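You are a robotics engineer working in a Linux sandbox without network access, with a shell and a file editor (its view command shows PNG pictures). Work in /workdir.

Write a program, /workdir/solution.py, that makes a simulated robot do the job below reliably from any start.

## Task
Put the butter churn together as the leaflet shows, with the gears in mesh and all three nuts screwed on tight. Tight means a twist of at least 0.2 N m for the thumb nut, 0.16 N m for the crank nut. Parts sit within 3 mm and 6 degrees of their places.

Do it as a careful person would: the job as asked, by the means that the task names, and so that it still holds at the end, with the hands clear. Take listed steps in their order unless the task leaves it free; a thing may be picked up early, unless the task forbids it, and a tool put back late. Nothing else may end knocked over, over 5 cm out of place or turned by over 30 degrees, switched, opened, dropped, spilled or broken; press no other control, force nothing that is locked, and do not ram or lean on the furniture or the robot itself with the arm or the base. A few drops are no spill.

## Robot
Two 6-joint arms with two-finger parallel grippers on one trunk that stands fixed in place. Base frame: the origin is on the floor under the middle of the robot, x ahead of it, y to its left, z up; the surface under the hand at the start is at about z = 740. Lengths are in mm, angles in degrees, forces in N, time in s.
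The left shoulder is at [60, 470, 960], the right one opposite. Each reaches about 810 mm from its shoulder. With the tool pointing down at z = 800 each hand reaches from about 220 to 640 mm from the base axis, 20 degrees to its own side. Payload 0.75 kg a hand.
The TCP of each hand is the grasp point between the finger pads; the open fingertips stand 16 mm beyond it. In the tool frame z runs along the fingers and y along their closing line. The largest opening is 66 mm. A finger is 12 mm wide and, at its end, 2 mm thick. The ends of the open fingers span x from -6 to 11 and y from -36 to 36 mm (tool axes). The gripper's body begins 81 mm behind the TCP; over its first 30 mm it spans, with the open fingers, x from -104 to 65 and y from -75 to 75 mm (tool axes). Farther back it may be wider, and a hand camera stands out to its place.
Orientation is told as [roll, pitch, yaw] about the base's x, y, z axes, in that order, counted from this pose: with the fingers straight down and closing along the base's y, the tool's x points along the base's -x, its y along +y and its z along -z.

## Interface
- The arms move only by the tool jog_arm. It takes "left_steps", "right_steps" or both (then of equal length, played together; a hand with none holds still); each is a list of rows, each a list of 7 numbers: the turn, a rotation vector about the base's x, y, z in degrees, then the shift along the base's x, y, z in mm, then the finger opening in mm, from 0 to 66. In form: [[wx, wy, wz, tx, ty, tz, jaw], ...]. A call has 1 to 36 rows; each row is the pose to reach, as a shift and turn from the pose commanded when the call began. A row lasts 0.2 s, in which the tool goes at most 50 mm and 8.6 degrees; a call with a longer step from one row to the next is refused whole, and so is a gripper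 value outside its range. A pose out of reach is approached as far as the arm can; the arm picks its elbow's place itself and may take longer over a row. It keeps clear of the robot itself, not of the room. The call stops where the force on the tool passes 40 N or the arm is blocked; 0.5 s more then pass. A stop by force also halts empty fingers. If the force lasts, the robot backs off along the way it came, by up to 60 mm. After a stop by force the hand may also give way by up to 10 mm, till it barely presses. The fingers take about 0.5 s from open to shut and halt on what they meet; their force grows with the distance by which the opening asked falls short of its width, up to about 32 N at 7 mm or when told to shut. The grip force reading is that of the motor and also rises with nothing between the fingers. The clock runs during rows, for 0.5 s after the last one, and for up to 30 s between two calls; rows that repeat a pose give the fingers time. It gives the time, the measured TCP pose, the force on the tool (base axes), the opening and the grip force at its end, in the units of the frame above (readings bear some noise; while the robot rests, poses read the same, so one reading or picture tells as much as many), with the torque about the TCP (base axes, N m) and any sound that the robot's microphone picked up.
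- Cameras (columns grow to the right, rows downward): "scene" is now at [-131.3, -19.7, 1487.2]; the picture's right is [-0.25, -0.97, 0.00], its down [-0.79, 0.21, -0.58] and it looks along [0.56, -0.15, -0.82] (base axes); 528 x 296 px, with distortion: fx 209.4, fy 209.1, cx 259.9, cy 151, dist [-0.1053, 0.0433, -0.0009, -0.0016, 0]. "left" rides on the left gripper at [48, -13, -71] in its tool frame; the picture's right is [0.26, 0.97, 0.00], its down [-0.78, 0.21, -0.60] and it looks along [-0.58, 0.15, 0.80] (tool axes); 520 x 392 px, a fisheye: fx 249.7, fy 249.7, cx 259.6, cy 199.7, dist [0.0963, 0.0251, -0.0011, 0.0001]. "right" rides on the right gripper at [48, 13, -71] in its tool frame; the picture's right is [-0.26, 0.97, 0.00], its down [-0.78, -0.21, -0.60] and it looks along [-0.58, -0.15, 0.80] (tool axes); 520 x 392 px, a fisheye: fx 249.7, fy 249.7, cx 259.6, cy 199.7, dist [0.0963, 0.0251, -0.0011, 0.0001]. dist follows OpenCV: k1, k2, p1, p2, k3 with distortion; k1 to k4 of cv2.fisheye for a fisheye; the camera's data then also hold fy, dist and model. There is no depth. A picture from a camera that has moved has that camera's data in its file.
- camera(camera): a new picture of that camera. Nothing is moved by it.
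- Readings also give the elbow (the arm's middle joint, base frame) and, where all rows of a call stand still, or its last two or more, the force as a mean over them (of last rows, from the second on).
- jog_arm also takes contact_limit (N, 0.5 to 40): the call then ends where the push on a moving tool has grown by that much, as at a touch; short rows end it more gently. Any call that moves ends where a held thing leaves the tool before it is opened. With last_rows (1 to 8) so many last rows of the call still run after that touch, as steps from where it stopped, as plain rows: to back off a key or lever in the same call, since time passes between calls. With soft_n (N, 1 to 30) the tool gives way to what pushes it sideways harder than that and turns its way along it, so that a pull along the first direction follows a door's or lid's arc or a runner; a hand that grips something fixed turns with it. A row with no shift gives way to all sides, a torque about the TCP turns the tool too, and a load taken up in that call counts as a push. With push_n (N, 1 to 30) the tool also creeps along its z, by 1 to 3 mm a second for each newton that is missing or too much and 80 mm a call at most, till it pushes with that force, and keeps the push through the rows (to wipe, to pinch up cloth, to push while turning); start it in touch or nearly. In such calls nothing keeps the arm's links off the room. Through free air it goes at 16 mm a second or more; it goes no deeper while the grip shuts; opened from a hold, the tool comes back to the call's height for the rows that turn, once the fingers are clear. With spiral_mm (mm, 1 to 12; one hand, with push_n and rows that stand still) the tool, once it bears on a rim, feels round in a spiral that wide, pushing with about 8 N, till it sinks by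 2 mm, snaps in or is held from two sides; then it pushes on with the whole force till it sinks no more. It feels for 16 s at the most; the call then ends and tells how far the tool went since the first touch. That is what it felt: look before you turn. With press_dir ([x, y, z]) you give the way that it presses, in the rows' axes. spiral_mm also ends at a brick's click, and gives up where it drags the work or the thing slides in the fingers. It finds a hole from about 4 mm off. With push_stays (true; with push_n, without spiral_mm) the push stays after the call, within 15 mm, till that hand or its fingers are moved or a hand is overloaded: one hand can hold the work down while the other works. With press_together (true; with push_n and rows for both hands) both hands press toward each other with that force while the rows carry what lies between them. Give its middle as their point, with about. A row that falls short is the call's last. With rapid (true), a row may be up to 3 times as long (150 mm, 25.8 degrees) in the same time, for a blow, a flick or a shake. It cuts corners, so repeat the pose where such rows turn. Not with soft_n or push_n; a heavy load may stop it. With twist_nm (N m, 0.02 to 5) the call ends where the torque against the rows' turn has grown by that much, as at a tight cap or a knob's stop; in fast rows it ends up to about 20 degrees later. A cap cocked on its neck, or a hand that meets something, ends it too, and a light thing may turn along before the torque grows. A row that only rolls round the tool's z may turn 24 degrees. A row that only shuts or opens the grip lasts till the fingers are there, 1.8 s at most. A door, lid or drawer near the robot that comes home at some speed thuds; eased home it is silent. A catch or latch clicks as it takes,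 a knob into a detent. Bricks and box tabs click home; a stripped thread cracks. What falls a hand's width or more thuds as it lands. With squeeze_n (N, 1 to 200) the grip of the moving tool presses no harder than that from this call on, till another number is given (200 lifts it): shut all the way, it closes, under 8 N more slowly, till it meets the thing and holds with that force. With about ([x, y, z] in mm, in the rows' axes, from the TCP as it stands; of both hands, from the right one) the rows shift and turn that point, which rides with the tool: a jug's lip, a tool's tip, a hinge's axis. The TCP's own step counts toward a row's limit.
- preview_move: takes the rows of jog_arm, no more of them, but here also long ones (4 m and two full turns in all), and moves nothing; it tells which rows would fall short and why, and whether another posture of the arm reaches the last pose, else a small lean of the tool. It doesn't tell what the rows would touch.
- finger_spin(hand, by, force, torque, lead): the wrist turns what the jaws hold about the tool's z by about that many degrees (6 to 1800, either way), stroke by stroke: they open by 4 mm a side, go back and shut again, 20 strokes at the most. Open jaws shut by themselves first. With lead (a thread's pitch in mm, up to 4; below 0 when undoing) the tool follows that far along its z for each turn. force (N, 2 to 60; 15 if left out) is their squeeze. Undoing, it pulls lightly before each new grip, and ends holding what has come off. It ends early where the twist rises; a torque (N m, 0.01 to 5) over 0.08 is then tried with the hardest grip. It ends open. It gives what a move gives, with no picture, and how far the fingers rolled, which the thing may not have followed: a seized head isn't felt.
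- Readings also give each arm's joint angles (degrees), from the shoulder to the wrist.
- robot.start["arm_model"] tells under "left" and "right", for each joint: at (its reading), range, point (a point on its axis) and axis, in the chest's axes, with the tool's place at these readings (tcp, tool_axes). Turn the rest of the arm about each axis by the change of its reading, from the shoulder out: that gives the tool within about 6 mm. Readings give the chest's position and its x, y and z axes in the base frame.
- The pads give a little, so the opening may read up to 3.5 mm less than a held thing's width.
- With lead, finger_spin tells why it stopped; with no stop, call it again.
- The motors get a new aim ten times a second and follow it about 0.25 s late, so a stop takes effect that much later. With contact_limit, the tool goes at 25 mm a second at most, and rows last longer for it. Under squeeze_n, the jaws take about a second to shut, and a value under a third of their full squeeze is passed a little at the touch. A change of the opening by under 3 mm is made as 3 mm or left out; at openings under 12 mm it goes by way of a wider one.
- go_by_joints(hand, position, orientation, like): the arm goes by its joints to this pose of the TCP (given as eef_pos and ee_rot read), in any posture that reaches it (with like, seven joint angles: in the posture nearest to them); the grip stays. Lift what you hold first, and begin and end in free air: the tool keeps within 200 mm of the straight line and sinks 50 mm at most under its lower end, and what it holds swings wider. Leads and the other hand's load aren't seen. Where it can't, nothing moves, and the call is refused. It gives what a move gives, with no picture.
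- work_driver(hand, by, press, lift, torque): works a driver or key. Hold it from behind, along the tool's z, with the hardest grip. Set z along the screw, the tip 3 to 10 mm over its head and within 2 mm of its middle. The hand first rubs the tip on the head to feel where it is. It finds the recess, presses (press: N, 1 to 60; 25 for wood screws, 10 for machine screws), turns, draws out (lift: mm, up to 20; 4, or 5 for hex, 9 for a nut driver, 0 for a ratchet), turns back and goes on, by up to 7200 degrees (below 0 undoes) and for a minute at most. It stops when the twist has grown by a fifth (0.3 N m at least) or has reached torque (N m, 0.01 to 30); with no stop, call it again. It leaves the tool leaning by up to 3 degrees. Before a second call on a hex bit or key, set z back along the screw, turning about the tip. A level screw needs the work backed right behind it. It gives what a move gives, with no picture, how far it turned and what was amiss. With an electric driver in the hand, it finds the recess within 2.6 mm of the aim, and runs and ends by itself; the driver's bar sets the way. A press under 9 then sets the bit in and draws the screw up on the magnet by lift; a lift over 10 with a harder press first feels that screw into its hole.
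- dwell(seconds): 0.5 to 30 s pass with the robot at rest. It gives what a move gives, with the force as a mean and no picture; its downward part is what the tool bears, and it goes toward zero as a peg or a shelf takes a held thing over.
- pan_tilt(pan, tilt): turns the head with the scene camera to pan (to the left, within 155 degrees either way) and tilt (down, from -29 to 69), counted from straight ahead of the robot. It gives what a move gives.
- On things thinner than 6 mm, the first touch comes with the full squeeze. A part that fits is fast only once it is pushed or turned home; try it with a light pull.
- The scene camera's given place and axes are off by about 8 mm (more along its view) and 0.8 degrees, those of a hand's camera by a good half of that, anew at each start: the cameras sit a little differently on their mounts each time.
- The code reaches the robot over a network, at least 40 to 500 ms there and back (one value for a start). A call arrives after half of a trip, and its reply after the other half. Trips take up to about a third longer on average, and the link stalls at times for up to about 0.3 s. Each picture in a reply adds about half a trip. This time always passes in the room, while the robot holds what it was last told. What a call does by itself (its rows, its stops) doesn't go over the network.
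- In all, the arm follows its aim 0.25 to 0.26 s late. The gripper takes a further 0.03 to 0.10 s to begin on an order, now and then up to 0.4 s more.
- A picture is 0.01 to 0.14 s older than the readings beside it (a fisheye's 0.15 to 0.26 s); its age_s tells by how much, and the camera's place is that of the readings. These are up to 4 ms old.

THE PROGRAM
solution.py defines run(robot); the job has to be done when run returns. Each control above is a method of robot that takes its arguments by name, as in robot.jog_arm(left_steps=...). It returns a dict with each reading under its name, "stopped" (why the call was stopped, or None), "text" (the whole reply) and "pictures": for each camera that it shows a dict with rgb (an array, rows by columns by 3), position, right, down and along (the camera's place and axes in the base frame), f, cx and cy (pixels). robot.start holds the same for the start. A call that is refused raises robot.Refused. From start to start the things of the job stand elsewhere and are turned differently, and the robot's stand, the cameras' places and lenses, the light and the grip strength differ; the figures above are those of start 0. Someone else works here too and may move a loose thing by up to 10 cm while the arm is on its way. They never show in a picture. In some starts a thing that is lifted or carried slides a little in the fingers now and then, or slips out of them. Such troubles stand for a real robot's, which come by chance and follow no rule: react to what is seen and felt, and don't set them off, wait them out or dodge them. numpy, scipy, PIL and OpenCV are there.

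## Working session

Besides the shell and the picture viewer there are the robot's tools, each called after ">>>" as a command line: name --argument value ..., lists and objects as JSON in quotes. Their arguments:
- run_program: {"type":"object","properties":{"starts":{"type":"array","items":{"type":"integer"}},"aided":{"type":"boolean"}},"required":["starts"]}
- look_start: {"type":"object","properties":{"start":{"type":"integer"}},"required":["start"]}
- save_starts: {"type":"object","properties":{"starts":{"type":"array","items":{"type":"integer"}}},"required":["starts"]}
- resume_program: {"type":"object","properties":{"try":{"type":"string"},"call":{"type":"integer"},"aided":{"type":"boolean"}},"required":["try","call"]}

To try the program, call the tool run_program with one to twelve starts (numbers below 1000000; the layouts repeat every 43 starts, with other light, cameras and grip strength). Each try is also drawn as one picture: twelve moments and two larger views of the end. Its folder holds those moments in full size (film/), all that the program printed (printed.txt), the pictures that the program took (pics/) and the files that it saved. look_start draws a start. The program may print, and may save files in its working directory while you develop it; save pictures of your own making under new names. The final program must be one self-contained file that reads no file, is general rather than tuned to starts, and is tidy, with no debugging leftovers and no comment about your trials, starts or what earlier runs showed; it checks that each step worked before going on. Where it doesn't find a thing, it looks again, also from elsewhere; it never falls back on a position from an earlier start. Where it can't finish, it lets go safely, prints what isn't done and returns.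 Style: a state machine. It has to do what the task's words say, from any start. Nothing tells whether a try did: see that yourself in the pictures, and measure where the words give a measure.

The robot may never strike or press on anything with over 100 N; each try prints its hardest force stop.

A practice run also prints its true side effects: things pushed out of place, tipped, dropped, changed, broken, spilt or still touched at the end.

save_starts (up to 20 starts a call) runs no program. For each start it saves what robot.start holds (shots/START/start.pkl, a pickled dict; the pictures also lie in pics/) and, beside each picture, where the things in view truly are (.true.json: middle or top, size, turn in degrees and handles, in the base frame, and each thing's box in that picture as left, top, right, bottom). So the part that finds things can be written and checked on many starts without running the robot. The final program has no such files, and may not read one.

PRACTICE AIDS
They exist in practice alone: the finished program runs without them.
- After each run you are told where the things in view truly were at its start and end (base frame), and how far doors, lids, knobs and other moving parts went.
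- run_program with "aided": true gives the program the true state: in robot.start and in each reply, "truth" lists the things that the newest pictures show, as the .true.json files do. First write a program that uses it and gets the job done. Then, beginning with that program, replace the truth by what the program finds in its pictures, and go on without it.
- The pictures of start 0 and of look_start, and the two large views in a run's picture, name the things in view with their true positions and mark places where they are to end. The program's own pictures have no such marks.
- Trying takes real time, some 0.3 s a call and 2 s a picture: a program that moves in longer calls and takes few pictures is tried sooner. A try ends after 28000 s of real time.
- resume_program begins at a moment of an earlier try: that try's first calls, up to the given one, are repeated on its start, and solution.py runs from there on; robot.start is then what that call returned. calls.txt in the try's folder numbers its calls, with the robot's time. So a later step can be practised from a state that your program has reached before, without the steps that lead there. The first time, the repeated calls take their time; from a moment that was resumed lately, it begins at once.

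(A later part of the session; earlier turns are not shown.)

>>> run_program --starts '[0,2,3,4,5,6,7,8,9,10,11,12]' --aided true

```text
start 0: the program ran to its end; ended at 1404 s after 695 calls; force stops 0; side effects: churn pinion is still touched; picture: runs/028_start0/film.png
truly, at the start (base frame, mm): churn frame middle [523.0, -60.0, 814.0], turned -90.0 degrees; churn jar middle [591.0, 101.0, 796.0], turned -90.0 degrees; churn paddle middle [589.0, 348.0, 817.0], turned -90.0 degrees; churn lid middle [589.0, 234.0, 759.0], turned -90.0 degrees; churn bridge middle [578.0, -280.0, 768.0], turned -90.0 degrees; small gear middle [538.0, -212.0, 754.0], turned -90.0 degrees; large gear middle [456.0, -228.0, 760.0], turned -90.0 degrees; crank middle [263.0, -429.0, 757.0], turned 99.0 degrees; thumb nut middle [593.0, -408.0, 753.0], turned -90.0 degrees; thumb nut middle [547.0, -394.0, 753.0], turned 178.0 degrees; crank nut middle [445.0, -313.0, 755.0], turned 26.0 degrees; enamel tray middle [518.0, -310.0, 747.0], turned -90.0 degrees; enamel tray middle [589.0, 220.0, 750.0], turned -90.0 degrees; butter churn leaflet middle [748.0, -60.0, 873.0], turned -90.0 degrees
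truly, at the end (base frame, mm): churn frame middle [299.0, -58.0, 814.0], turned -94.0 degrees; churn jar middle [298.0, -59.0, 802.0], turned -139.0 degrees; churn paddle middle [298.0, -58.0, 829.0], turned -139.0 degrees; churn lid middle [298.0, -58.0, 859.0], turned -134.0 degrees; churn bridge middle [289.0, -58.0, 895.0], turned -95.0 degrees; small gear middle [303.0, -52.0, 907.0], turned 39.0 degrees; large gear middle [456.0, -228.0, 760.0], turned -90.0 degrees; crank middle [263.0, -429.0, 757.0], turned 99.0 degrees; thumb nut middle [325.0, 4.0, 888.0], turned -178.0 degrees; thumb nut middle [316.0, -124.0, 888.0], turned 76.0 degrees; crank nut middle [445.0, -313.0, 755.0], turned 26.0 degrees; coffee jug middle [627.0, 600.0, 975.0], turned 0.0 degrees; enamel tray middle [518.0, -310.0, 747.0], turned -90.0 degrees; enamel tray middle [588.0, 220.0, 750.0], turned -90.0 degrees; butter churn leaflet middle [748.0, -60.0, 873.0], turned -90.0 degrees; radio tuning knob middle [749.0, 541.0, 956.0], turned to 0.0 degrees (shut 0.0, open 270.0)
truly, parts that move: radio tuning knob turns from 0 (shut) to 270 (open) degrees: 0 at the start, 0 to 0 on the way, 0 at the end; radio volume knob turns from 0 (shut) to 270 (open) degrees: 0 at the start, 0 to 0 on the way, 0 at the end
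put_on: the small gear stays 17 mm above its seat
put_on: the small gear stays 17 mm above its seat
put_on: the small gear stays 18 mm above its seat
put_on: the small gear stays 18 mm above its seat
put_on: the small gear stays 17 mm above its seat calls 695 real 1795

start 2: the program ran to its end; ended at 1265 s after 500 calls; force stops 0; side effects: none; picture: runs/028_start2/film.png
truly, at the start (base frame, mm): churn frame middle [523.0, 40.0, 814.0], turned -90.0 degrees; churn jar middle [591.0, 201.0, 796.0], turned -90.0 degrees; churn paddle middle [589.0, 448.0, 817.0], turned -90.0 degrees; churn lid middle [589.0, 334.0, 759.0], turned -90.0 degrees; churn bridge middle [578.0, -180.0, 768.0], turned -90.0 degrees; small gear middle [538.0, -112.0, 754.0], turned -90.0 degrees; large gear middle [456.0, -128.0, 760.0], turned -90.0 degrees; crank middle [421.0, -377.0, 757.0], turned 158.0 degrees; thumb nut middle [679.0, -383.0, 754.0], turned -98.0 degrees; thumb nut middle [505.0, -310.0, 753.0], turned -2.0 degrees; crank nut middle [498.0, -230.0, 755.0], turned -90.0 degrees; coffee jug middle [627.0, 700.0, 975.0], turned 0.0 degrees; tablet dish middle [490.0, 895.0, 910.0], turned 180.0 degrees; enamel tray middle [517.0, -210.0, 747.0], turned -90.0 degrees; radio volume knob middle [749.0, 688.0, 956.0], turned to 0.0 degrees (shut 0.0, open 270.0); radio tuning knob middle [749.0, 641.0, 956.0], turned to 0.0 degrees (shut 0.0, open 270.0)
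truly, at the end (base frame, mm): churn frame middle [287.0, -45.0, 814.0], turned -99.0 degrees; churn jar middle [288.0, -45.0, 802.0], turned -140.0 degrees; churn paddle middle [288.0, -45.0, 829.0], turned -145.0 degrees; churn lid middle [288.0, -44.0, 859.0], turned -137.0 degrees; churn bridge middle [278.0, -43.0, 895.0], turned -100.0 degrees; small gear middle [538.0, -112.0, 754.0], turned -90.0 degrees; large gear middle [456.0, -128.0, 760.0], turned -90.0 degrees; crank middle [421.0, -377.0, 757.0], turned 158.0 degrees; thumb nut middle [679.0, -383.0, 754.0], turned -98.0 degrees; thumb nut middle [299.0, -111.0, 888.0], turned -159.0 degrees; crank nut middle [498.0, -230.0, 755.0], turned -90.0 degrees; enamel tray middle [517.0, -210.0, 747.0], turned -90.0 degrees; enamel tray middle [588.0, 320.0, 750.0], turned -90.0 degrees; coffee jug middle [627.0, 700.0, 975.0], turned 0.0 degrees; butter churn leaflet middle [748.0, 40.0, 873.0], turned -90.0 degrees
truly, parts that move: radio volume knob turns from 0 (shut) to 270 (open) degrees: 0 at the start, 0 to 0 on the way, 0 at the end; radio tuning knob turns from 0 (shut) to 270 (open) degrees: 0 at the start, 0 to 0 on the way, 0 at the end
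find: the second thumb nut is gone from its place
find: the second thumb nut is gone from its place
find: the second thumb nut is gone from its place
find: the second thumb nut is gone from its place
find: the second thumb nut is gone from its place calls 500 real 1833

start 3: the program ran to its end; ended at 1150 s after 673 calls; force stops 0; side effects: churn knob is still touched; picture: runs/028_start3/film.png
truly, at the start (base frame, mm): churn frame middle [523.0, 90.0, 814.0], turned -90.0 degrees; churn jar middle [591.0, 251.0, 796.0], turned -90.0 degrees; churn paddle middle [544.0, 533.0, 817.0], turned -136.0 degrees; churn lid middle [589.0, 384.0, 759.0], turned -90.0 degrees; churn bridge middle [578.0, -130.0, 768.0], turned -90.0 degrees; small gear middle [538.0, -62.0, 754.0], turned -90.0 degrees; large gear middle [456.0, -78.0, 760.0], turned -90.0 degrees; crank middle [433.0, -208.0, 763.0], turned -90.0 degrees; thumb nut middle [510.0, -310.0, 747.0], turned 169.0 degrees; thumb nut middle [551.0, -240.0, 753.0], turned -176.0 degrees; crank nut middle [492.0, -252.0, 755.0], turned 68.0 degrees; enamel tray middle [518.0, -160.0, 747.0], turned -90.0 degrees
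truly, at the end (base frame, mm): churn frame middle [283.0, -45.0, 814.0], turned -98.0 degrees; churn jar middle [284.0, -46.0, 802.0], turned -128.0 degrees; churn paddle middle [284.0, -46.0, 829.0], turned 145.0 degrees; churn lid middle [284.0, -45.0, 859.0], turned -138.0 degrees; churn bridge middle [273.0, -44.0, 895.0], turned -99.0 degrees; small gear middle [284.0, -46.0, 890.0], turned -125.0 degrees; large gear middle [242.0, -38.0, 895.0], turned -102.0 degrees; crank middle [242.0, -41.0, 919.0], turned -101.0 degrees; thumb nut middle [315.0, 15.0, 888.0], turned -118.0 degrees; thumb nut middle [296.0, -112.0, 888.0], turned 53.0 degrees; crank nut middle [140.0, -70.0, 845.0], turned -78.0 degrees; enamel tray middle [518.0, -160.0, 747.0], turned -90.0 degrees; enamel tray middle [588.0, 370.0, 750.0], turned -90.0 degrees
truly, parts that move: radio tuning knob turns from 0 (shut) to 270 (open) degrees: 0 at the start, 0 to 0 on the way, 0 at the end; radio volume knob turns from 0 (shut) to 270 (open) degrees: 0 at the start, 0 to 0 on the way, 0 at the end
screw: the fingers closed to 0 mm, not on the crank nut
screw: the fingers closed to 0 mm, not on the crank nut
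screw: the fingers closed to 0 mm, not on the crank nut
screw: the fingers closed to 0 mm, not on the crank nut
screw: the fingers closed to 0 mm, not on the crank nut calls 673 real 1720

start 4: the program ran to its end; ended at 1305 s after 723 calls; force stops 0; side effects: none; picture: runs/028_start4/film.png
truly, at the start (base frame, mm): churn frame middle [523.0, 40.0, 814.0], turned -90.0 degrees; churn jar middle [591.0, 201.0, 796.0], turned -90.0 degrees; churn paddle middle [615.0, 443.0, 817.0], turned 105.0 degrees; churn lid middle [589.0, 334.0, 759.0], turned -90.0 degrees; churn bridge middle [578.0, -180.0, 768.0], turned -90.0 degrees; small gear middle [538.0, -112.0, 754.0], turned -90.0 degrees; large gear middle [456.0, -128.0, 760.0], turned -90.0 degrees; crank middle [433.0, -258.0, 763.0], turned -90.0 degrees; thumb nut middle [619.0, -312.0, 753.0], turned -112.0 degrees; thumb nut middle [528.0, -308.0, 753.0], turned -90.0 degrees; crank nut middle [498.0, -230.0, 755.0], turned -90.0 degrees; enamel tray middle [589.0, 320.0, 750.0], turned -90.0 degrees; enamel tray middle [518.0, -210.0, 747.0], turned -90.0 degrees; butter churn leaflet middle [748.0, 40.0, 873.0], turned -90.0 degrees
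truly, at the end (base frame, mm): churn frame middle [286.0, -45.0, 814.0], turned -97.0 degrees; churn jar middle [287.0, -45.0, 802.0], turned -133.0 degrees; churn paddle middle [287.0, -46.0, 829.0], turned 38.0 degrees; churn lid middle [287.0, -45.0, 859.0], turned -145.0 degrees; churn bridge middle [277.0, -44.0, 895.0], turned -97.0 degrees; small gear middle [288.0, -46.0, 890.0], turned -142.0 degrees; large gear middle [245.0, -40.0, 895.0], turned -91.0 degrees; crank middle [245.0, -43.0, 919.0], turned -91.0 degrees; thumb nut middle [300.0, -111.0, 888.0], turned 36.0 degrees; thumb nut middle [316.0, 16.0, 888.0], turned -153.0 degrees; crank nut middle [244.0, -40.0, 919.0], turned -107.0 degrees; enamel tray middle [518.0, -210.0, 747.0], turned -90.0 degrees; enamel tray middle [589.0, 320.0, 750.0], turned -90.0 degrees; coffee jug middle [627.0, 700.0, 975.0], turned 0.0 degrees
truly, parts that move: radio tuning knob turns from 0 (shut) to 270 (open) degrees: 0 at the start, 0 to 0 on the way, 0 at the end; radio volume knob turns from 0 (shut) to 270 (open) degrees: 0 at the start, 0 to 0 on the way, 0 at the end
The churn is put together. calls 723 real 1752

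start 5: the program ran to its end; ended at 1244 s after 654 calls; force stops 0; side effects: none; picture: runs/028_start5/film.png
truly, at the start (base frame, mm): churn frame middle [523.0, 40.0, 814.0], turned -90.0 degrees; churn jar middle [591.0, 201.0, 796.0], turned -90.0 degrees; churn paddle middle [558.0, 442.0, 817.0], turned -4.0 degrees; churn lid middle [589.0, 334.0, 759.0], turned -90.0 degrees; churn bridge middle [578.0, -180.0, 768.0], turned -90.0 degrees; small gear middle [538.0, -112.0, 754.0], turned -90.0 degrees; large gear middle [456.0, -128.0, 760.0], turned -90.0 degrees; crank middle [433.0, -258.0, 763.0], turned -90.0 degrees; thumb nut middle [595.0, -294.0, 753.0], turned -84.0 degrees; thumb nut middle [496.0, -276.0, 753.0], turned -24.0 degrees; crank nut middle [499.0, -320.0, 755.0], turned -96.0 degrees; tablet dish middle [490.0, 895.0, 910.0], turned 180.0 degrees; coffee jug middle [627.0, 700.0, 975.0], turned 0.0 degrees; right buffet top drawer middle [575.0, 900.0, 776.0], slid to 0.0 (shut 0.0, open 290.0); enamel tray middle [518.0, -210.0, 747.0], turned -90.0 degrees; radio volume knob middle [749.0, 688.0, 956.0], turned to 0.0 degrees (shut 0.0, open 270.0)
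truly, at the end (base frame, mm): churn frame middle [291.0, -49.0, 814.0], turned -98.0 degrees; churn jar middle [292.0, -51.0, 802.0], turned -130.0 degrees; churn paddle middle [292.0, -51.0, 829.0], turned -73.0 degrees; churn lid middle [292.0, -50.0, 859.0], turned -144.0 degrees; churn bridge middle [282.0, -48.0, 895.0], turned -98.0 degrees; small gear middle [292.0, -50.0, 890.0], turned 17.0 degrees; large gear middle [249.0, -43.0, 895.0], turned -96.0 degrees; crank middle [249.0, -46.0, 919.0], turned -97.0 degrees; thumb nut middle [322.0, 11.0, 888.0], turned -116.0 degrees; thumb nut middle [304.0, -116.0, 888.0], turned 163.0 degrees; crank nut middle [250.0, -44.0, 919.0], turned -119.0 degrees; enamel tray middle [519.0, -210.0, 747.0], turned -90.0 degrees; enamel tray middle [589.0, 320.0, 750.0], turned -90.0 degrees; coffee jug middle [627.0, 700.0, 975.0], turned 0.0 degrees
truly, parts that move: right buffet top drawer slides from 0 (shut) to 290 (open) mm: 0 at the start, 0 to 0 on the way, 0 at the end; radio volume knob turns from 0 (shut) to 270 (open) degrees: 0 at the start, 0 to 0 on the way, 0 at the end; radio tuning knob turns from 0 (shut) to 270 (open) degrees: 0 at the start, 0 to 0 on the way, 0 at the end
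The churn is put together. calls 654 real 1692

start 6: the program ran to its end; ended at 1604 s after 725 calls; force stops 0; side effects: none; picture: runs/028_start6/film.png
truly, at the start (base frame, mm): churn frame middle [540.0, -66.0, 814.0], turned -87.0 degrees; churn jar middle [591.0, 101.0, 796.0], turned -90.0 degrees; churn paddle middle [566.0, 383.0, 817.0], turned -163.0 degrees; churn lid middle [589.0, 234.0, 759.0], turned -90.0 degrees; churn bridge middle [578.0, -280.0, 768.0], turned -90.0 degrees; small gear middle [538.0, -212.0, 754.0], turned -90.0 degrees; large gear middle [456.0, -228.0, 760.0], turned -90.0 degrees; crank middle [433.0, -358.0, 763.0], turned -90.0 degrees; thumb nut middle [615.0, -390.0, 753.0], turned -65.0 degrees; thumb nut middle [509.0, -421.0, 753.0], turned -143.0 degrees; crank nut middle [498.0, -330.0, 755.0], turned -90.0 degrees; enamel tray middle [518.0, -310.0, 747.0], turned -90.0 degrees; enamel tray middle [589.0, 220.0, 750.0], turned -90.0 degrees; butter churn leaflet middle [748.0, -60.0, 873.0], turned -90.0 degrees
truly, at the end (base frame, mm): churn frame middle [291.0, -58.0, 814.0], turned -92.0 degrees; churn jar middle [291.0, -58.0, 802.0], turned -116.0 degrees; churn paddle middle [291.0, -58.0, 829.0], turned 142.0 degrees; churn lid middle [291.0, -58.0, 859.0], turned -136.0 degrees; churn bridge middle [281.0, -58.0, 895.0], turned -92.0 degrees; small gear middle [291.0, -58.0, 890.0], turned 142.0 degrees; large gear middle [249.0, -56.0, 895.0], turned -78.0 degrees; crank middle [249.0, -59.0, 919.0], turned -77.0 degrees; thumb nut middle [314.0, 5.0, 888.0], turned -100.0 degrees; thumb nut middle [311.0, -123.0, 888.0], turned 179.0 degrees; crank nut middle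 [248.0, -57.0, 919.0], turned -85.0 degrees; enamel tray middle [518.0, -310.0, 747.0], turned -90.0 degrees; coffee jug middle [627.0, 600.0, 975.0], turned 0.0 degrees; enamel tray middle [588.0, 220.0, 750.0], turned -90.0 degrees; radio tuning knob middle [749.0, 541.0, 956.0], turned to 0.0 degrees (shut 0.0, open 270.0)
truly, parts that move: radio tuning knob turns from 0 (shut) to 270 (open) degrees: 0 at the start, 0 to 0 on the way, 0 at the end; radio volume knob turns from 0 (shut) to 270 (open) degrees: 0 at the start, 0 to 0 on the way, 0 at the end
put_on: the small gear stays 17 mm above its seat
put_on: the small gear stays 18 mm above its seat
The churn is put together. calls 725 real 1932

start 7: the program ran to its end; ended at 638 s after 272 calls; force stops 0; side effects: none; picture: runs/028_start7/film.png
truly, at the start (base frame, mm): churn frame middle [523.0, 40.0, 814.0], turned -90.0 degrees; churn jar middle [591.0, 201.0, 796.0], turned -90.0 degrees; churn paddle middle [589.0, 448.0, 817.0], turned -90.0 degrees; churn lid middle [589.0, 334.0, 759.0], turned -90.0 degrees; churn bridge middle [578.0, -180.0, 768.0], turned -90.0 degrees; small gear middle [538.0, -112.0, 754.0], turned -90.0 degrees; large gear middle [456.0, -128.0, 760.0], turned -90.0 degrees; crank middle [433.0, -258.0, 763.0], turned -90.0 degrees; thumb nut middle [597.0, -316.0, 753.0], turned 20.0 degrees; thumb nut middle [480.0, -287.0, 753.0], turned -98.0 degrees; crank nut middle [498.0, -230.0, 755.0], turned -90.0 degrees; tablet dish middle [490.0, 895.0, 910.0], turned 180.0 degrees; coffee jug middle [627.0, 700.0, 975.0], turned 0.0 degrees; right buffet top drawer middle [575.0, 900.0, 776.0], slid to 0.0 (shut 0.0, open 290.0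); radio volume knob middle [749.0, 688.0, 956.0], turned to 0.0 degrees (shut 0.0, open 270.0); radio tuning knob middle [749.0, 641.0, 956.0], turned to 0.0 degrees (shut 0.0, open 270.0)
truly, at the end (base frame, mm): churn frame middle [291.0, -41.0, 814.0], turned -98.0 degrees; churn jar middle [291.0, -40.0, 802.0], turned -122.0 degrees; churn paddle middle [291.0, -40.0, 829.0], turned -149.0 degrees; churn lid middle [506.0, 231.0, 762.0], turned -100.0 degrees; churn bridge middle [578.0, -180.0, 768.0], turned -90.0 degrees; small gear middle [538.0, -112.0, 754.0], turned -90.0 degrees; large gear middle [456.0, -128.0, 760.0], turned -90.0 degrees; crank middle [433.0, -258.0, 763.0], turned -90.0 degrees; thumb nut middle [597.0, -316.0, 753.0], turned 20.0 degrees; thumb nut middle [480.0, -287.0, 753.0], turned -98.0 degrees; crank nut middle [498.0, -230.0, 755.0], turned -90.0 degrees; enamel tray middle [589.0, 320.0, 750.0], turned -90.0 degrees; butter churn leaflet middle [748.0, 40.0, 873.0], turned -90.0 degrees; blue t-shirt middle [769.0, 416.0, 773.0], its own corners (two of the hem, then the upper outer ends) [[705.0, 414.0, 741.0], [759.0, 410.0, 741.0], [805.0, 318.0, 741.0], [716.0, 489.0, 741.0]], the middle of its top edge [836.0, 404.0, 742.0], 18% lying open; enamel tray middle [518.0, -210.0, 747.0], turned -90.0 degrees
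truly, parts that move: right buffet top drawer slides from 0 (shut) to 290 (open) mm: 0 at the start, 0 to 0 on the way, 0 at the end; radio volume knob turns from 0 (shut) to 270 (open) degrees: 0 at the start, 0 to 0 on the way, 0 at the end; radio tuning knob turns from 0 (shut) to 270 (open) degrees: 0 at the start, 0 to 0 on the way, 0 at the end
put_on: the lid slipped out of the left hand
pick: the lid is not where it was
find: the lid is gone from its place
pick: the lid is not where it was
pick: the lid is not where it was calls 272 real 1310

start 8: the program ran to its end; ended at 1364 s after 841 calls; force stops 0; side effects: none; picture: runs/028_start8/film.png
truly, at the start (base frame, mm): churn frame middle [523.0, -10.0, 814.0], turned -90.0 degrees; churn jar middle [591.0, 151.0, 796.0], turned -90.0 degrees; churn paddle middle [543.0, 430.0, 817.0], turned -133.0 degrees; churn lid middle [589.0, 284.0, 759.0], turned -90.0 degrees; churn bridge middle [578.0, -230.0, 768.0], turned -90.0 degrees; small gear middle [538.0, -162.0, 754.0], turned -90.0 degrees; large gear middle [456.0, -178.0, 760.0], turned -90.0 degrees; crank middle [342.0, -318.0, 757.0], turned 173.0 degrees; thumb nut middle [593.0, -358.0, 753.0], turned -90.0 degrees; thumb nut middle [504.0, -338.0, 753.0], turned 17.0 degrees; crank nut middle [480.0, -288.0, 755.0], turned -66.0 degrees; tablet dish middle [490.0, 845.0, 910.0], turned 180.0 degrees; coffee jug middle [627.0, 650.0, 975.0], turned 0.0 degrees; enamel tray middle [518.0, -260.0, 747.0], turned -90.0 degrees; right buffet top drawer middle [575.0, 850.0, 776.0], slid to 0.0 (shut 0.0, open 290.0); radio volume knob middle [749.0, 638.0, 956.0], turned to 0.0 degrees (shut 0.0, open 270.0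)
truly, at the end (base frame, mm): churn frame middle [286.0, -27.0, 814.0], turned -114.0 degrees; churn jar middle [285.0, -25.0, 802.0], turned -157.0 degrees; churn paddle middle [286.0, -25.0, 829.0], turned 136.0 degrees; churn lid middle [286.0, -25.0, 859.0], turned -155.0 degrees; churn bridge middle [277.0, -22.0, 895.0], turned -113.0 degrees; small gear middle [286.0, -26.0, 890.0], turned -135.0 degrees; large gear middle [247.0, -9.0, 895.0], turned -55.0 degrees; crank middle [245.0, -11.0, 919.0], turned -145.0 degrees; thumb nut middle [332.0, 23.0, 888.0], turned -155.0 degrees; thumb nut middle [280.0, -94.0, 888.0], turned -109.0 degrees; crank nut middle [247.0, -9.0, 919.0], turned -31.0 degrees; enamel tray middle [518.0, -260.0, 747.0], turned -90.0 degrees; coffee jug middle [627.0, 650.0, 975.0], turned 0.0 degrees; enamel tray middle [587.0, 270.0, 750.0], turned -91.0 degrees
truly, parts that move: right buffet top drawer slides from 0 (shut) to 290 (open) mm: 0 at the start, 0 to 0 on the way, 0 at the end; radio volume knob turns from 0 (shut) to 270 (open) degrees: 0 at the start, 0 to 0 on the way, 0 at the end; radio tuning knob turns from 0 (shut) to 270 (open) degrees: 0 at the start, 0 to 0 on the way, 0 at the end
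pick: the jar slipped out of the left hand
pick: the jar slipped out of the left hand
pick: the fingers closed to 0 mm, not on the second thumb nut
screw: the fingers closed to 0 mm, not on the second thumb nut
The churn is put together. calls 841 real 1739

start 9: the program ran to its end; ended at 1285 s after 639 calls; force stops 0; side effects: churn knob is still touched; picture: runs/028_start9/film.png
truly, at the start (base frame, mm): churn frame middle [523.0, 40.0, 814.0], turned -90.0 degrees; churn jar middle [591.0, 201.0, 796.0], turned -90.0 degrees; churn paddle middle [553.0, 484.0, 817.0], turned 37.0 degrees; churn lid middle [589.0, 334.0, 759.0], turned -90.0 degrees; churn bridge middle [578.0, -180.0, 768.0], turned -90.0 degrees; small gear middle [538.0, -112.0, 754.0], turned -90.0 degrees; large gear middle [456.0, -128.0, 760.0], turned -90.0 degrees; crank middle [282.0, -252.0, 757.0], turned 87.0 degrees; thumb nut middle [593.0, -308.0, 753.0], turned -90.0 degrees; thumb nut middle [494.0, -288.0, 753.0], turned 8.0 degrees; crank nut middle [498.0, -230.0, 755.0], turned -90.0 degrees; enamel tray middle [518.0, -210.0, 747.0], turned -90.0 degrees; enamel tray middle [589.0, 320.0, 750.0], turned -90.0 degrees
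truly, at the end (base frame, mm): churn frame middle [288.0, -43.0, 814.0], turned -98.0 degrees; churn jar middle [288.0, -44.0, 802.0], turned -126.0 degrees; churn paddle middle [288.0, -43.0, 829.0], turned -35.0 degrees; churn lid middle [288.0, -43.0, 859.0], turned -138.0 degrees; churn bridge middle [278.0, -42.0, 895.0], turned -98.0 degrees; small gear middle [287.0, -43.0, 890.0], turned -125.0 degrees; large gear middle [246.0, -37.0, 895.0], turned -99.0 degrees; crank middle [246.0, -33.0, 919.0], turned 83.0 degrees; thumb nut middle [318.0, 17.0, 888.0], turned 179.0 degrees; thumb nut middle [301.0, -110.0, 888.0], turned -119.0 degrees; crank nut middle [119.0, -15.0, 842.0], turned 20.0 degrees; enamel tray middle [589.0, 320.0, 750.0], turned -90.0 degrees; enamel tray middle [518.0, -210.0, 747.0], turned -90.0 degrees; coffee jug middle [627.0, 700.0, 975.0], turned 0.0 degrees
truly, parts that move: radio tuning knob turns from 0 (shut) to 270 (open) degrees: 0 at the start, 0 to 0 on the way, 0 at the end; radio volume knob turns from 0 (shut) to 270 (open) degrees: 0 at the start, 0 to 0 on the way, 0 at the end
screw: the fingers closed to 0 mm, not on the crank nut
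screw: the fingers closed to 0 mm, not on the crank nut
screw: the fingers closed to 0 mm, not on the crank nut
screw: the fingers closed to 0 mm, not on the crank nut
screw: the fingers closed to 0 mm, not on the crank nut calls 639 real 1668

start 10: the program ran to its end; ended at 1069 s after 541 calls; force stops 0; side effects: churn pinion is still touched; picture: runs/028_start10/film.png
truly, at the start (base frame, mm): churn frame middle [523.0, 40.0, 814.0], turned -90.0 degrees; churn jar middle [591.0, 201.0, 796.0], turned -90.0 degrees; churn paddle middle [566.0, 449.0, 817.0], turned 0.0 degrees; churn lid middle [589.0, 334.0, 759.0], turned -90.0 degrees; churn bridge middle [578.0, -180.0, 768.0], turned -90.0 degrees; small gear middle [538.0, -112.0, 754.0], turned -90.0 degrees; large gear middle [456.0, -128.0, 760.0], turned -90.0 degrees; crank middle [367.0, -243.0, 757.0], turned -75.0 degrees; thumb nut middle [613.0, -315.0, 753.0], turned 0.0 degrees; thumb nut middle [528.0, -308.0, 753.0], turned -90.0 degrees; crank nut middle [458.0, -234.0, 755.0], turned 66.0 degrees; enamel tray middle [518.0, -210.0, 747.0], turned -90.0 degrees; enamel tray middle [589.0, 320.0, 750.0], turned -90.0 degrees
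truly, at the end (base frame, mm): churn frame middle [289.0, -48.0, 814.0], turned -99.0 degrees; churn jar middle [290.0, -49.0, 802.0], turned -134.0 degrees; churn paddle middle [290.0, -49.0, 829.0], turned -63.0 degrees; churn lid middle [290.0, -49.0, 859.0], turned -138.0 degrees; churn bridge middle [280.0, -46.0, 895.0], turned -99.0 degrees; small gear middle [506.0, -194.0, 755.0], turned -89.0 degrees; large gear middle [455.0, -124.0, 760.0], turned -89.0 degrees; crank middle [367.0, -243.0, 757.0], turned -75.0 degrees; thumb nut middle [321.0, 12.0, 888.0], turned -66.0 degrees; thumb nut middle [301.0, -115.0, 888.0], turned 106.0 degrees; crank nut middle [459.0, -230.0, 755.0], turned 67.0 degrees; enamel tray middle [519.0, -205.0, 747.0], turned -89.0 degrees; butter churn leaflet middle [748.0, 40.0, 873.0], turned -90.0 degrees; enamel tray middle [589.0, 320.0, 750.0], turned -90.0 degrees; coffee jug middle [627.0, 700.0, 975.0], turned 0.0 degrees
truly, parts that move: radio tuning knob turns from 0 (shut) to 270 (open) degrees: 0 at the start, 0 to 0 on the way, 0 at the end; radio volume knob turns from 0 (shut) to 270 (open) degrees: 0 at the start, 0 to 0 on the way, 0 at the end
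pick: the fingers closed to 26 mm, not on the small gear
pick: the small gear is not where it was
pick: the fingers closed to 26 mm, not on the small gear
pick: the fingers closed to 26 mm, not on the small gear
pick: the fingers closed to 26 mm, not on the small gear calls 541 real 1594

start 11: the program ran to its end; ended at 1198 s after 651 calls; force stops 0; side effects: churn knob is still touched; picture: runs/028_start11/film.png
truly, at the start (base frame, mm): churn frame middle [523.0, -60.0, 814.0], turned -90.0 degrees; churn jar middle [592.0, 101.0, 796.0], turned -90.0 degrees; churn paddle middle [577.0, 369.0, 817.0], turned -36.0 degrees; churn lid middle [596.0, 243.0, 760.0], turned 17.0 degrees; churn bridge middle [578.0, -280.0, 768.0], turned -90.0 degrees; small gear middle [538.0, -212.0, 754.0], turned -90.0 degrees; large gear middle [456.0, -228.0, 760.0], turned -90.0 degrees; crank middle [433.0, -358.0, 763.0], turned -90.0 degrees; thumb nut middle [617.0, -413.0, 753.0], turned -70.0 degrees; thumb nut middle [528.0, -408.0, 753.0], turned -90.0 degrees; crank nut middle [498.0, -330.0, 755.0], turned -90.0 degrees; tablet dish middle [490.0, 795.0, 910.0], turned 180.0 degrees; coffee jug middle [627.0, 600.0, 975.0], turned 0.0 degrees; enamel tray middle [518.0, -310.0, 747.0], turned -90.0 degrees; right buffet top drawer middle [575.0, 800.0, 776.0], slid to 0.0 (shut 0.0, open 290.0); radio volume knob middle [749.0, 588.0, 956.0], turned to 0.0 degrees (shut 0.0, open 270.0)
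truly, at the end (base frame, mm): churn frame middle [295.0, -55.0, 814.0], turned -94.0 degrees; churn jar middle [296.0, -56.0, 802.0], turned -117.0 degrees; churn paddle middle [296.0, -55.0, 829.0], turned -92.0 degrees; churn lid middle [296.0, -56.0, 859.0], turned -31.0 degrees; churn bridge middle [285.0, -55.0, 895.0], turned -94.0 degrees; small gear middle [296.0, -55.0, 890.0], turned -93.0 degrees; large gear middle [254.0, -52.0, 895.0], turned -57.0 degrees; crank middle [256.0, -55.0, 919.0], turned -57.0 degrees; thumb nut middle [312.0, -120.0, 888.0], turned -148.0 degrees; thumb nut middle [321.0, 7.0, 888.0], turned -114.0 degrees; crank nut middle [133.0, -20.0, 846.0], turned 84.0 degrees; coffee jug middle [627.0, 600.0, 975.0], turned 0.0 degrees; enamel tray middle [590.0, 220.0, 750.0], turned -90.0 degrees; radio tuning knob middle [749.0, 541.0, 956.0], turned to 0.0 degrees (shut 0.0, open 270.0)
truly, parts that move: right buffet top drawer slides from 0 (shut) to 290 (open) mm: 0 at the start, 0 to 0 on the way, 0 at the end; radio volume knob turns from 0 (shut) to 270 (open) degrees: 0 at the start, 0 to 0 on the way, 0 at the end; radio tuning knob turns from 0 (shut) to 270 (open) degrees: 0 at the start, 0 to 0 on the way, 0 at the end
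screw: the fingers closed to 0 mm, not on the crank nut
screw: the fingers closed to 0 mm, not on the crank nut
screw: the fingers closed to 0 mm, not on the crank nut
screw: the fingers closed to 0 mm, not on the crank nut
screw: the fingers closed to 0 mm, not on the crank nut calls 651 real 1678

start 12: the program ran to its end; ended at 1399 s after 664 calls; force stops 0; side effects: none; picture: runs/028_start12/film.png
truly, at the start (base frame, mm): churn frame middle [523.0, -60.0, 814.0], turned -90.0 degrees; churn jar middle [591.0, 101.0, 796.0], turned -90.0 degrees; churn paddle middle [556.0, 384.0, 817.0], turned -63.0 degrees; churn lid middle [589.0, 234.0, 759.0], turned -90.0 degrees; churn bridge middle [578.0, -280.0, 768.0], turned -90.0 degrees; small gear middle [538.0, -212.0, 754.0], turned -90.0 degrees; large gear middle [456.0, -228.0, 760.0], turned -90.0 degrees; crank middle [320.0, -415.0, 757.0], turned -65.0 degrees; thumb nut middle [613.0, -408.0, 753.0], turned -22.0 degrees; thumb nut middle [467.0, -419.0, 753.0], turned -5.0 degrees; crank nut middle [459.0, -374.0, 755.0], turned -83.0 degrees; enamel tray middle [518.0, -310.0, 747.0], turned -90.0 degrees; enamel tray middle [589.0, 220.0, 750.0], turned -90.0 degrees; butter churn leaflet middle [750.0, -61.0, 873.0], turned -90.0 degrees
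truly, at the end (base frame, mm): churn frame middle [291.0, -54.0, 814.0], turned -93.0 degrees; churn jar middle [292.0, -54.0, 802.0], turned -112.0 degrees; churn paddle middle [291.0, -54.0, 829.0], turned -126.0 degrees; churn lid middle [291.0, -54.0, 859.0], turned -139.0 degrees; churn bridge middle [281.0, -54.0, 895.0], turned -93.0 degrees; small gear middle [291.0, -55.0, 890.0], turned -126.0 degrees; large gear middle [248.0, -52.0, 895.0], turned -81.0 degrees; crank middle [251.0, -51.0, 919.0], turned 10.0 degrees; thumb nut middle [316.0, 8.0, 888.0], turned -60.0 degrees; thumb nut middle [309.0, -119.0, 888.0], turned 177.0 degrees; crank nut middle [332.0, 325.0, 753.0], turned -137.0 degrees; coffee jug middle [627.0, 600.0, 975.0], turned 0.0 degrees; enamel tray middle [589.0, 220.0, 750.0], turned -90.0 degrees
truly, parts that move: radio tuning knob turns from 0 (shut) to 270 (open) degrees: 0 at the start, 0 to 0 on the way, 0 at the end; radio volume knob turns from 0 (shut) to 270 (open) degrees: 0 at the start, 0 to 0 on the way, 0 at the end
screw: the fingers closed to 0 mm, not on the crank nut
screw: the fingers closed to 0 mm, not on the crank nut
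screw: the fingers closed to 0 mm, not on the crank nut
screw: the fingers closed to 0 mm, not on the crank nut
screw: the fingers closed to 0 mm, not on the crank nut calls 664 real 1704
```

```bash
cd /workdir; for s in 3 9 11 12 4; do echo "--- $s"; awk '/put_on crank nut/{p=1} p' runs/028_start$s/out.txt | grep -v "==" | tail -n +2 | awk '/dip/{q=1} q' | head -12 | cut -c1-135; done
```

```text
--- 3
  592 dip [-2.1  0.1 -1.7] gap [ 0.6  0.8 -1.8  2.5 -0.7  1.2] F [-2. -3.  0.] []
  593 see crank nut* 0.77/203/2.24 by [-5.3  1.5 -8.7  1.7  0.9 -1.5] err [ 20.9   9.7 -34.3] tilt 11
  593 see large gear 0.61/305/1.52 by [ 0.1  0.1 -1.5  0.  -0.  -0.1] err [ 3.  -0.1 -0.2] -0.5
  594 peck [-1.5  0.2  0. ] gap [-0.1  0.7 -3.7  2.1 -0.1  1.9] F [-3. -6. -2.] []
  595 see crank nut* 0.82/204/2.36 by [-7.5  1.7 -8.2  1.5  2.  -2.4] err [ 22.3   9.7 -34.5] tilt 11
  595 see large gear 0.68/306/1.66 by [ 0.3 -0.1  0.4 -0.  -0.  -0. ] err [ 3.2 -0.2  0.2] -0.5
  596 peck [-1.6  0.1  0. ] gap [-0.6 -1.3 -5.6  1.   0.8  2.8] F [-0. -1.  1.] []
  597 see crank nut* 0.39/184/0.00 BAD by [ 2.6  8.9 -0.3  4.6 -2.3 -5.4] err [ 14.6   0.3 -26.6] tilt 11
  597 see crank nut* 0.79/206/2.41 by [ -8.3   3.3 -10.2   1.6   2.8  -4.1] err [ 23.    8.8 -36.7] tilt 11
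  597 see large gear 0.66/295/1.62 by [-0.   0.1 -1.  -0.   0.   0.3] err [ 3.2 -0.1 -0.7] -0.3
  598 peck [-1.4  0.1  0. ] gap [-0.3  0.6 -3.8  1.1  1.2  4.8] F [-1. -3.  1.] []
  599 see crank nut* 0.78/205/2.32 by [-1.7 -0.2  0.7 -0.3  0.9 -0.4] err [ 25.2  10.  -35.7] tilt 11
--- 9
  553 dip [-1.9 -0.6  1.7] gap [ 1.9  0.2 -2.1  3.6 -2.8  1. ] F [ 2.  4. -2.] []
  554 see crank nut* 0.87/204/2.59 by [-3.9  0.4 -1.  -0.1  1.6 -1.3] err [ 17.9   5.9 -45.6] tilt 2
  554 see large gear 0.69/349/1.84 by [ 0.1  0.2  0.2  0.1 -0.   0.1] err [4.1 0.4 2.2] 0.4
  555 peck [-1.5 -0.4  0. ] gap [ -1.3  -3.5 -14.2   1.1  -0.9   2.3] F [-1.  1.  4.] []
  556 see crank nut* 0.87/205/2.60 by [ -3.7   3.3 -11.9   2.1   0.4  -2.2] err [ 18.7   4.7 -54.9] tilt 4
  556 see large gear 0.70/351/1.81 by [0.1 0.1 0.1 0.1 0.  0. ] err [4.2 0.4 2.3] 0.5
  557 peck [-1.2 -0.3  0. ] gap [-0.7  2.2 -2.1  4.  -1.3  3.2] F [-2. -4.  0.] []
  558 see crank nut* 0.86/205/2.57 by [ -5.4   1.4 -10.8   1.2   1.4  -1.3] err [ 19.9   6.6 -54.1] tilt 3
  558 see large gear 0.72/344/1.84 by [ 0.1  0.1  0.6  0.  -0.  -0.1] err [4.3 0.5 2.9] 0.4
  559 peck [-1.3 -0.   0. ] gap [ 0.4 -0.1 -0.9  3.  -1.3  2.2] F [-3. -6. -2.] []
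  560 see crank nut* 0.87/204/2.59 by [-7.2  2.1 -9.8  1.3  2.4 -1.9] err [ 20.9   6.6 -53.9] tilt 3
  560 see large gear 0.76/334/1.95 by [ 0.1 -0.1  0.1  0.   0.   0.2] err [4.3 0.4 2.9] 0.5
--- 11
  572 dip [-3.3  2.4  0.7] gap [ 0.6 -0.3 -0.7 -0.4 -6.2  0.9] F [ 0.  2. -3.] []
  573 see crank nut* 0.86/211/2.51 by [-4.7  0.8  0.3  0.5  2.4 -0.8] err [ 15.3 -10.5 -41.3]
  573 see large gear 0.77/432/1.91 by [-0.2  0.4 -0.3 -0.   0.1 -0. ] err [-1.8 -0.1  1.3] 6.6
  574 peck [-2.5  1.9  0. ] gap [ -1.4  -0.6 -10.5  -0.4  -4.4   1.6] F [-2. -3.  0.] []
  575 see crank nut* 0.91/211/2.56 by [-8.8  2.1 -6.8  1.2  3.3 -2.2] err [ 17.7 -12.5 -48.2] tilt 2
  575 see large gear 0.73/440/1.88 by [-0.3 -0.3  0.2 -0.   0.1 -0.2] err [-1.4 -0.2  1.4] 6.4
  576 peck [-2.5  1.9  0. ] gap [-0.9  0.7 -4.1  0.2 -4.4  2.9] F [-1. -4.  0.] []
  577 see crank nut* 0.92/211/2.57 by [-11.5   2.8  -7.6   1.3   4.3  -3. ] err [ 19.4 -13.8 -49. ] tilt 3
  577 see large gear 0.74/427/1.85 by [0.  0.4 0.2 0.  0.1 0.2] err [-1.7 -0.4  1.6] 6.6
  578 peck [-2.4  2.   0. ] gap [-0.5 -0.2 -2.7  0.2 -4.1  3.8] F [-2. -4. -0.] []
  579 see crank nut* 0.88/213/2.52 by [-15.1   3.7  -7.2   1.9   6.1  -3.3] err [ 21.5 -15.8 -50.2] tilt 4
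  579 see large gear 0.69/412/1.82 by [-0.2 -0.2 -0.1 -0.   0.1 -0.2] err [-1.4 -0.4  1.5] 6.4
--- 12
  572 dip [-5.   1.7 -1. ] gap [-0.5  1.3  0.3  1.1  0.2 -0.4] F [-4. -8. -2.] []
  573 see crank nut* 0.66/218/2.05 by [-15.    1.4  -9.2   0.2   7.2  -0.4] err [ 21.2  -6.4 -39.6] tilt 7
  573 see large gear 0.69/452/1.80 by [-0.2 -0.1 -0.1  0.   0.  -0. ] err [3.4 1.1 1.1] 0.5
  574 peck [-3.9  1.2  0. ] gap [-1.  -1.6 -4.9  0.1  1.8 -0.2] F [-1. -3.  0.] []
  575 see crank nut* 0.25/216/0.00 BAD by [-5.5  0.7 -0.  -0.3  3.6 -0.5] err [ 13.1  -3.2 -30.5] tilt 8
  575 see crank nut* 0.79/208/2.39 by [-17.    4.2 -12.9   3.7  -2.7  -1.4] err [ 22.6  -8.3 -44.4] tilt 8
  575 see large gear 0.70/451/1.87 by [0.4 0.2 0.  0.  0.  0. ] err [3.7 1.3 1.1] 0.6
  576 peck [-1.5  1.3  0. ] gap [-0.4  1.7  0.9  2.1 -9.   0.6] F [-4. -7. -1.] []
  577 see crank nut* 0.76/206/2.30 by [-1.2 -0.2  1.5 -0.6  0.7 -0.5] err [ 23.5  -8.4 -43. ] tilt 8
  577 see large gear 0.68/450/1.88 by [-0.1 -0.3 -0.3  0.  -0.  -0.1] err [3.6 1.  0.8] 0.4
  578 peck [-1.6  1.2  0. ] gap [-0.  -1.2 -3.4  1.  -8.7  1. ] F [-1. -2.  1.] []
  579 see crank nut* 0.82/206/2.42 by [-3.7  1.8 -0.3  0.4  1.6 -1.6] err [ 24.4 -10.2 -44.3] tilt 9
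--- 4
  657 dip [  0.3   0.7 -11.1] gap [ 1.8 -0.7 -5.8  1.5 -1.4 -0.1] F [-4. -5.  8.] []
  658 see crank nut* 0.60/138/1.14 by [-0.3 -0.4 -0.8 -1.5  0.7  0. ] err [ 5.  -0.   1.3]
  658 see crank nut* 0.54/177/0.00 BAD by [ -2.8  -1.7  -8.    8.2 -14.   -0.4] err [ 6.5 -2.6 -5.9]
  658 see large gear 0.62/405/1.47 by [-0.6  1.1 -0.6 -0.2  0.1 -0.4] err [4.7 0.5 2.1] 1.0
  659 roll 223 j5 157 twist -0.109 dz -2.17 open 24.6 
  665 clasp crank nut 25.1 (24.7) force 20.9
  666 roll 304 j5 145 twist -0.101 dz -0.64 open 25.1 
  671 clasp crank nut 25.1 (24.7) force 21.0
  672 roll 304 j5 145 twist -0.119 dz -0.31 open 25.1 
  677 clasp crank nut 25.1 (24.7) force 21.6
  678 roll 304 j5 145 twist -0.125 dz -0.88 open 25.1 
  684 clasp crank nut 25.0 (24.7) force 20.4
```

```bash
cd /workdir; grep -h "wrench" runs/028_start*/out.txt | cut -c1-190; grep -h -m1 "clasp post" runs/028_start*/out.txt | awk '{printf $NF" "}'
```

```text
  322 wrench 0.32 idle -0.13 from 1984 to 2045 open 26.8: 15 18 10 10 17 17 21 24 28 31 31 40 45
  430 wrench 0.32 idle -0.13 from 1984 to 2059 open 26.2: 14 14 9 14 9 19 26 29 29 38 35 32 27 31 29 18 24 37 41 45
  334 wrench 0.34 idle -0.14 from 1985 to 2097 open 26.5: 15 22 19 24 21 23 19 18 16 19 16 12 9 19 15 16 32 42 41 40 48
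  449 wrench 0.32 idle -0.12 from 1985 to 2033 open 26.2: 10 12 10 14 18 27 20 28 29 35 44
  339 wrench 0.30 idle -0.13 from 1984 to 2050 open 26.6: 13 13 12 13 19 9 19 27 28 36 30 36 41 40 43
  449 wrench 0.38 idle -0.13 from 1985 to 2082 open 26.6: 10 10 13 12 15 11 16 16 22 25 24 26 27 31 29 28 28 22 16 26 33 35 42 42 51
  338 wrench 0.33 idle -0.16 from 1984 to 2057 open 26.3: 15 12 14 12 15 17 23 34 32 32 34 27 32 24 24 31 42 49
  439 wrench 0.31 idle -0.13 from 1984 to 2034 open 26.6: 14 18 12 16 20 22 29 33 36 44
  320 wrench 0.33 idle -0.10 from 1985 to 2036 open 26.7: 13 15 10 16 20 21 21 22 26 29 30 43
  323 wrench 0.33 idle -0.13 from 1985 to 2061 open 26.4: 16 15 16 16 19 26 21 23 27 32 36 34 39 37 34 30 26 19 24 32 40 46
  452 wrench 0.31 idle -0.13 from 1984 to 2207 open 26.4: 12 13 17 19 18 16 14 13 18 19 16 18 16 12 17 16 18 17 15 14 14 14 14 14 16 13 12 11 14 13 20 21 36 41 33 36 31 28 16 25 35 41 44
  398 wrench 0.30 idle -0.10 from 1984 to 2167 open 26.6: 10 10 11 14 10 10 7 10 13 9 11 10 10 12 11 5 11 10 7 11 9 14 18 19 27 27 27 31 26 29 20 16 18 20 28 23 40 40
  521 wrench 0.33 idle -0.11 from 1985 to 2063 open 26.7: 9 12 11 13 15 17 20 25 24 24 22 19 15 13 23 32 34 39 40 43
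  718 wrench 0.27 idle -0.11 from 1869 to 1932 open 24.8: 9 14 5 12 10 11 21 25 22 26 32 34 33 38
  337 wrench 0.30 idle -0.08 from 1985 to 2066 open 26.4: 9 8 6 9 11 11 16 15 23 20 23 34 28 28 23 16 16 23 38 39
  441 wrench 0.30 idle -0.10 from 1985 to 2052 open 26.4: 8 12 14 8 16 14 28 24 22 19 19 19 26 31 32 38 40
  649 wrench 0.31 idle -0.11 from 1870 to 1923 open 24.8: 7 13 12 14 13 22 24 22 29 28 37 36 42
  339 wrench 0.33 idle -0.10 from 1985 to 2052 open 26.2: 13 15 16 10 16 14 32 22 26 25 16 15 23 32 32 36 43
  440 wrench 0.30 idle -0.11 from 1984 to 2066 open 26.2: 10 14 14 14 15 11 13 20 22 26 28 30 24 23 15 23 30 21 39 41
  720 wrench 0.29 idle -0.10 from 1869 to 1924 open 24.8: 13 13 14 15 12 18 20 26 26 29 35 39
  374 wrench 0.26 idle -0.13 from 1983 to 2083 open 24.2: 17 15 6 16 18 19 30 30 19 12 12 17 23 27 25 30 39 27 26 21 18 27 29 34 36 20 26 37 28 23
  595 wrench 0.25 idle -0.10 from 1984 to 2058 open 24.5: 8 10 4 7 16 30 35 28 33 35 32 28 18 14 15 23 19 16 20 29 29
  836 wrench 0.30 idle -0.10 from 1869 to 1949 open 24.8: 11 10 10 11 8 14 21 24 26 28 26 24 22 23 10 23 26 26 33 31 34 40
  334 wrench 0.31 idle -0.15 from 1985 to 2085 open 26.7: 18 11 15 16 16 17 18 19 24 26 17 32 32 35 29 30 27 15 20 21 30 37 45 44 37 47
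  433 wrench 0.31 idle -0.15 from 1984 to 2059 open 26.4: 17 19 12 14 22 23 31 34 35 31 27 22 19 15 16 26 36 40 44 46
31.7 33.1 24.0 33.2 32.9 33.1 20.5 32.8 32.7 33.1 23.1 27.4 
```

```bash
cd /workdir; for s in 12 9 4; do echo "--- $s"; awk '/pick crank nut/{p=1} p' runs/028_start$s/out.txt | awk '/clasp/{q=1} q' | awk '/dip/{exit} 1' | grep -v "large gear" | cut -c1-135; done; cat dev/show.py
```

```text
--- 12
  561 clasp crank nut 24.6 (24.7) force 33.2
  563 see crank nut* 0.97/138/2.62 by [-0.3 -0.1 -0.1 -0.4  1.6  0. ] err [2.6 2.  2.3]
  563 see crank nut* 0.96/140/2.61 by [-0.3 -0.1 -0.  -0.3  1.7  0. ] err [2.6 2.  2.3]
  563 see crank nut* 0.97/138/2.62 by [-0.3 -0.1  6.9 -0.4  1.7  0. ] err [2.7 1.9 2.3]
== 563 put_on crank nut t=1185.2 real=1605
  seat (-42.9,0.2,170.2 yaw 172.3 tilt 0.0) held [  1.2  -0.1 -23.6  -0.4   0.6 -10.9]
  566 see crank nut* 0.56/139/1.05 by [ 0.4  0.  -1.3 -0.3 -2.4  0.1] err [3.6 0.1 2.4] tilt 5
  566 see crank nut* 0.55/141/1.05 by [ 0.8  0.3 -2.2  0.8 -2.8  0. ] err [ 3.1 -0.1  1.6] tilt 5
  566 see crank nut* 0.60/205/1.67 by [ -6.5   2.5 -26.7   0.9  -2.7   0.4] err [ 10.   -3.6 -29.9] tilt 5
  568 see crank nut* 0.60/214/1.89 by [-5.4  1.6 -0.2  0.5  4.2 -0.7] err [ 16.3  -5.6 -30.1] tilt 3
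  571 see crank nut* 0.66/218/2.02 by [-11.    1.8 -11.5   0.5   4.9  -0.5] err [ 18.6  -5.5 -42.4] tilt 6
--- 9
  540 clasp crank nut 24.6 (24.7) force 26.9
  542 see crank nut* 0.95/144/2.74 by [ 0.  -0.1 -0.3 -1.6  1.7  0.1] err [ 2.3 -0.1 -1.5]
  542 see crank nut* 0.95/145/2.75 by [ 0.  -0.1 -0.3 -1.6  1.7  0.2] err [ 2.3 -0.1 -1.5]
  542 see crank nut* 0.95/145/2.75 by [ 0.  -0.1  6.7 -1.6  1.7  0.2] err [ 2.3 -0.1 -1.5]
== 542 put_on crank nut t=1082.1 real=1549
  seat (-42.9,0.3,170.2 yaw -150.7 tilt 0.0) held [  0.3  -0.2 -23.6  -1.3   1.6 -27.1]
  545 see crank nut* 0.66/145/1.21 by [-0.2  0.6 -1.2  1.3  1.9 -0.1] err [ 3.7 -0.9  1.3] tilt 2
  545 see crank nut* 0.66/145/1.21 by [-0.2  0.6 -1.3  1.2  1.9 -0.1] err [ 3.6 -0.9  1.2] tilt 2
  545 see crank nut* 0.69/203/1.62 by [ -3.5   0.3 -26.6   2.8  -4.3  -0.3] err [  6.7   0.8 -31. ] tilt 2
  547 see crank nut* 0.64/207/1.69 by [-3.6 -0.5  0.5  0.6  0.5 -0.3] err [ 12.6   5.5 -29.7] tilt 3
  552 see crank nut* 0.31/197/0.00 BAD by [ 0.3  2.9 -1.4  1.6  0.2 -0.7] err [  9.8   0.6 -32. ] tilt 2
  552 see crank nut* 0.77/206/2.19 by [ -6.5   0.1 -13.7   2.6  -3.   -1.1] err [ 14.9   5.7 -44.3] tilt 2
--- 4
  646 clasp crank nut 24.6 (24.7) force 21.0
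  648 see crank nut* 0.96/137/2.59 by [ 0.1  0.   0.1 -1.   1.3 -0. ] err [ 5.5  1.5 -0.9]
  648 see crank nut* 0.96/137/2.59 by [ 0.1 -0.   0.2 -1.   1.4  0. ] err [ 5.4  1.5 -0.8]
== 648 put_on crank nut t=1149.4 real=1643
  seat (-42.0,-0.5,170.2 yaw 106.2 tilt 0.0) held [  0.3  -0.2 -24.2  -1.1   1.  -31.6]
  651 see crank nut* 0.64/138/1.32 by [ 0.1 -0.1 -0.4 -0.1 -0.3  0. ] err [ 4.8 -0.3  1.5] tilt 2
  651 see crank nut* 0.64/138/1.32 by [ 0.1 -0.  -0.5 -0.1 -0.3  0. ] err [ 4.8 -0.3  1.4] tilt 2
  653 see crank nut* 0.59/138/1.31 by [-0.1 -0.1 -0.2 -0.3 -0.4  0. ] err [ 4.2 -0.2  1.9] tilt 2
  656 see crank nut* 0.69/138/1.36 by [-0.   0.  -0.2  0.4 -0.4 -0. ] err [ 4.  -0.3  2.1] tilt 2
# usage: show.py run cols size [zoom] calls...
from lib import *
import glob
_files={}
def load_pic(run,n,side=None):
    if run not in _files:
        calls=[e['n'] for e in load_log(run)['log'] if e['name']=='camera']
        fs=sorted(glob.glob(f'/workdir/runs/{run}/pics/*.json'),key=lambda f:int(os.path.basename(f).split('_')[0]))
        fs=[f[:-5] for f in fs if not f.endswith('.true.json')]
        _files[run]=dict(zip(calls,fs[-len(calls):]))
    f=_files[run][n]
    d=json.load(open(f+'.json')); d['rgb']=np.array(Image.open(f+'.png').convert('RGB')); return Picture(d)
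def load_log(run): return pickle.load(open(f'/workdir/runs/{run}/log.pkl','rb'))
if __name__=='__main__':
    run,cols,size=sys.argv[1],int(sys.argv[2]),int(sys.argv[3]); L=load_log(run); S={s['n']:s for s in L['shots']}; ims=[]
    args=sys.argv[4:]
    if len(args)==1 and '-' in args[0]:
        a,b=args[0].split('-'); z=''.join(c for c in b if c.isalpha()); b=b.rstrip('zrZ'); args=[f'{n}{z}' for n in S if int(a)<=n<=int(b)]
    for a in args:
        n=int(a.rstrip('zrZ')); s=S[n]; p=load_pic(run,n,s['side']); F=[f for _,_,f in s['fits'] if 'pixels' in f]
        items=[]
        if 'r' not in a:
            for f in F:
                good=(f['strength']>5)&(np.abs(f['offsets'])<.9); items+=[(f['pixels'][good],'magenta'),(f['pixels'][~good],'yellow')]
        if 'z' in a.lower():
            if F and 'z' in a: uv=F[0]['pixels']; m=(uv.min(0)+uv.max(0))/2; h=np.ptp(uv,axis=0).max()/2+15
            else: m=p.project(apply(inv(s['mount']),(0,0,20))); h=100
            im=draw(p,items,int(np.ceil(size/2/h)),(*(m-h),*(m+h))).resize((size,size),Image.LANCZOS)
        else: im=draw(p,items,2).resize((size,size*392//520),Image.LANCZOS)
        ImageDraw.Draw(im).text((3,3),str(n),fill='red'); ims.append(im)
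    grid(ims,cols)
```

```bash
cd /workdir/dev; rm -f ../pics/m.png; python3 show.py 028_start12 4 330 563Z 566Z 566Zr 568Z 2>&1 | tail -3
```

```text
(no output)
```

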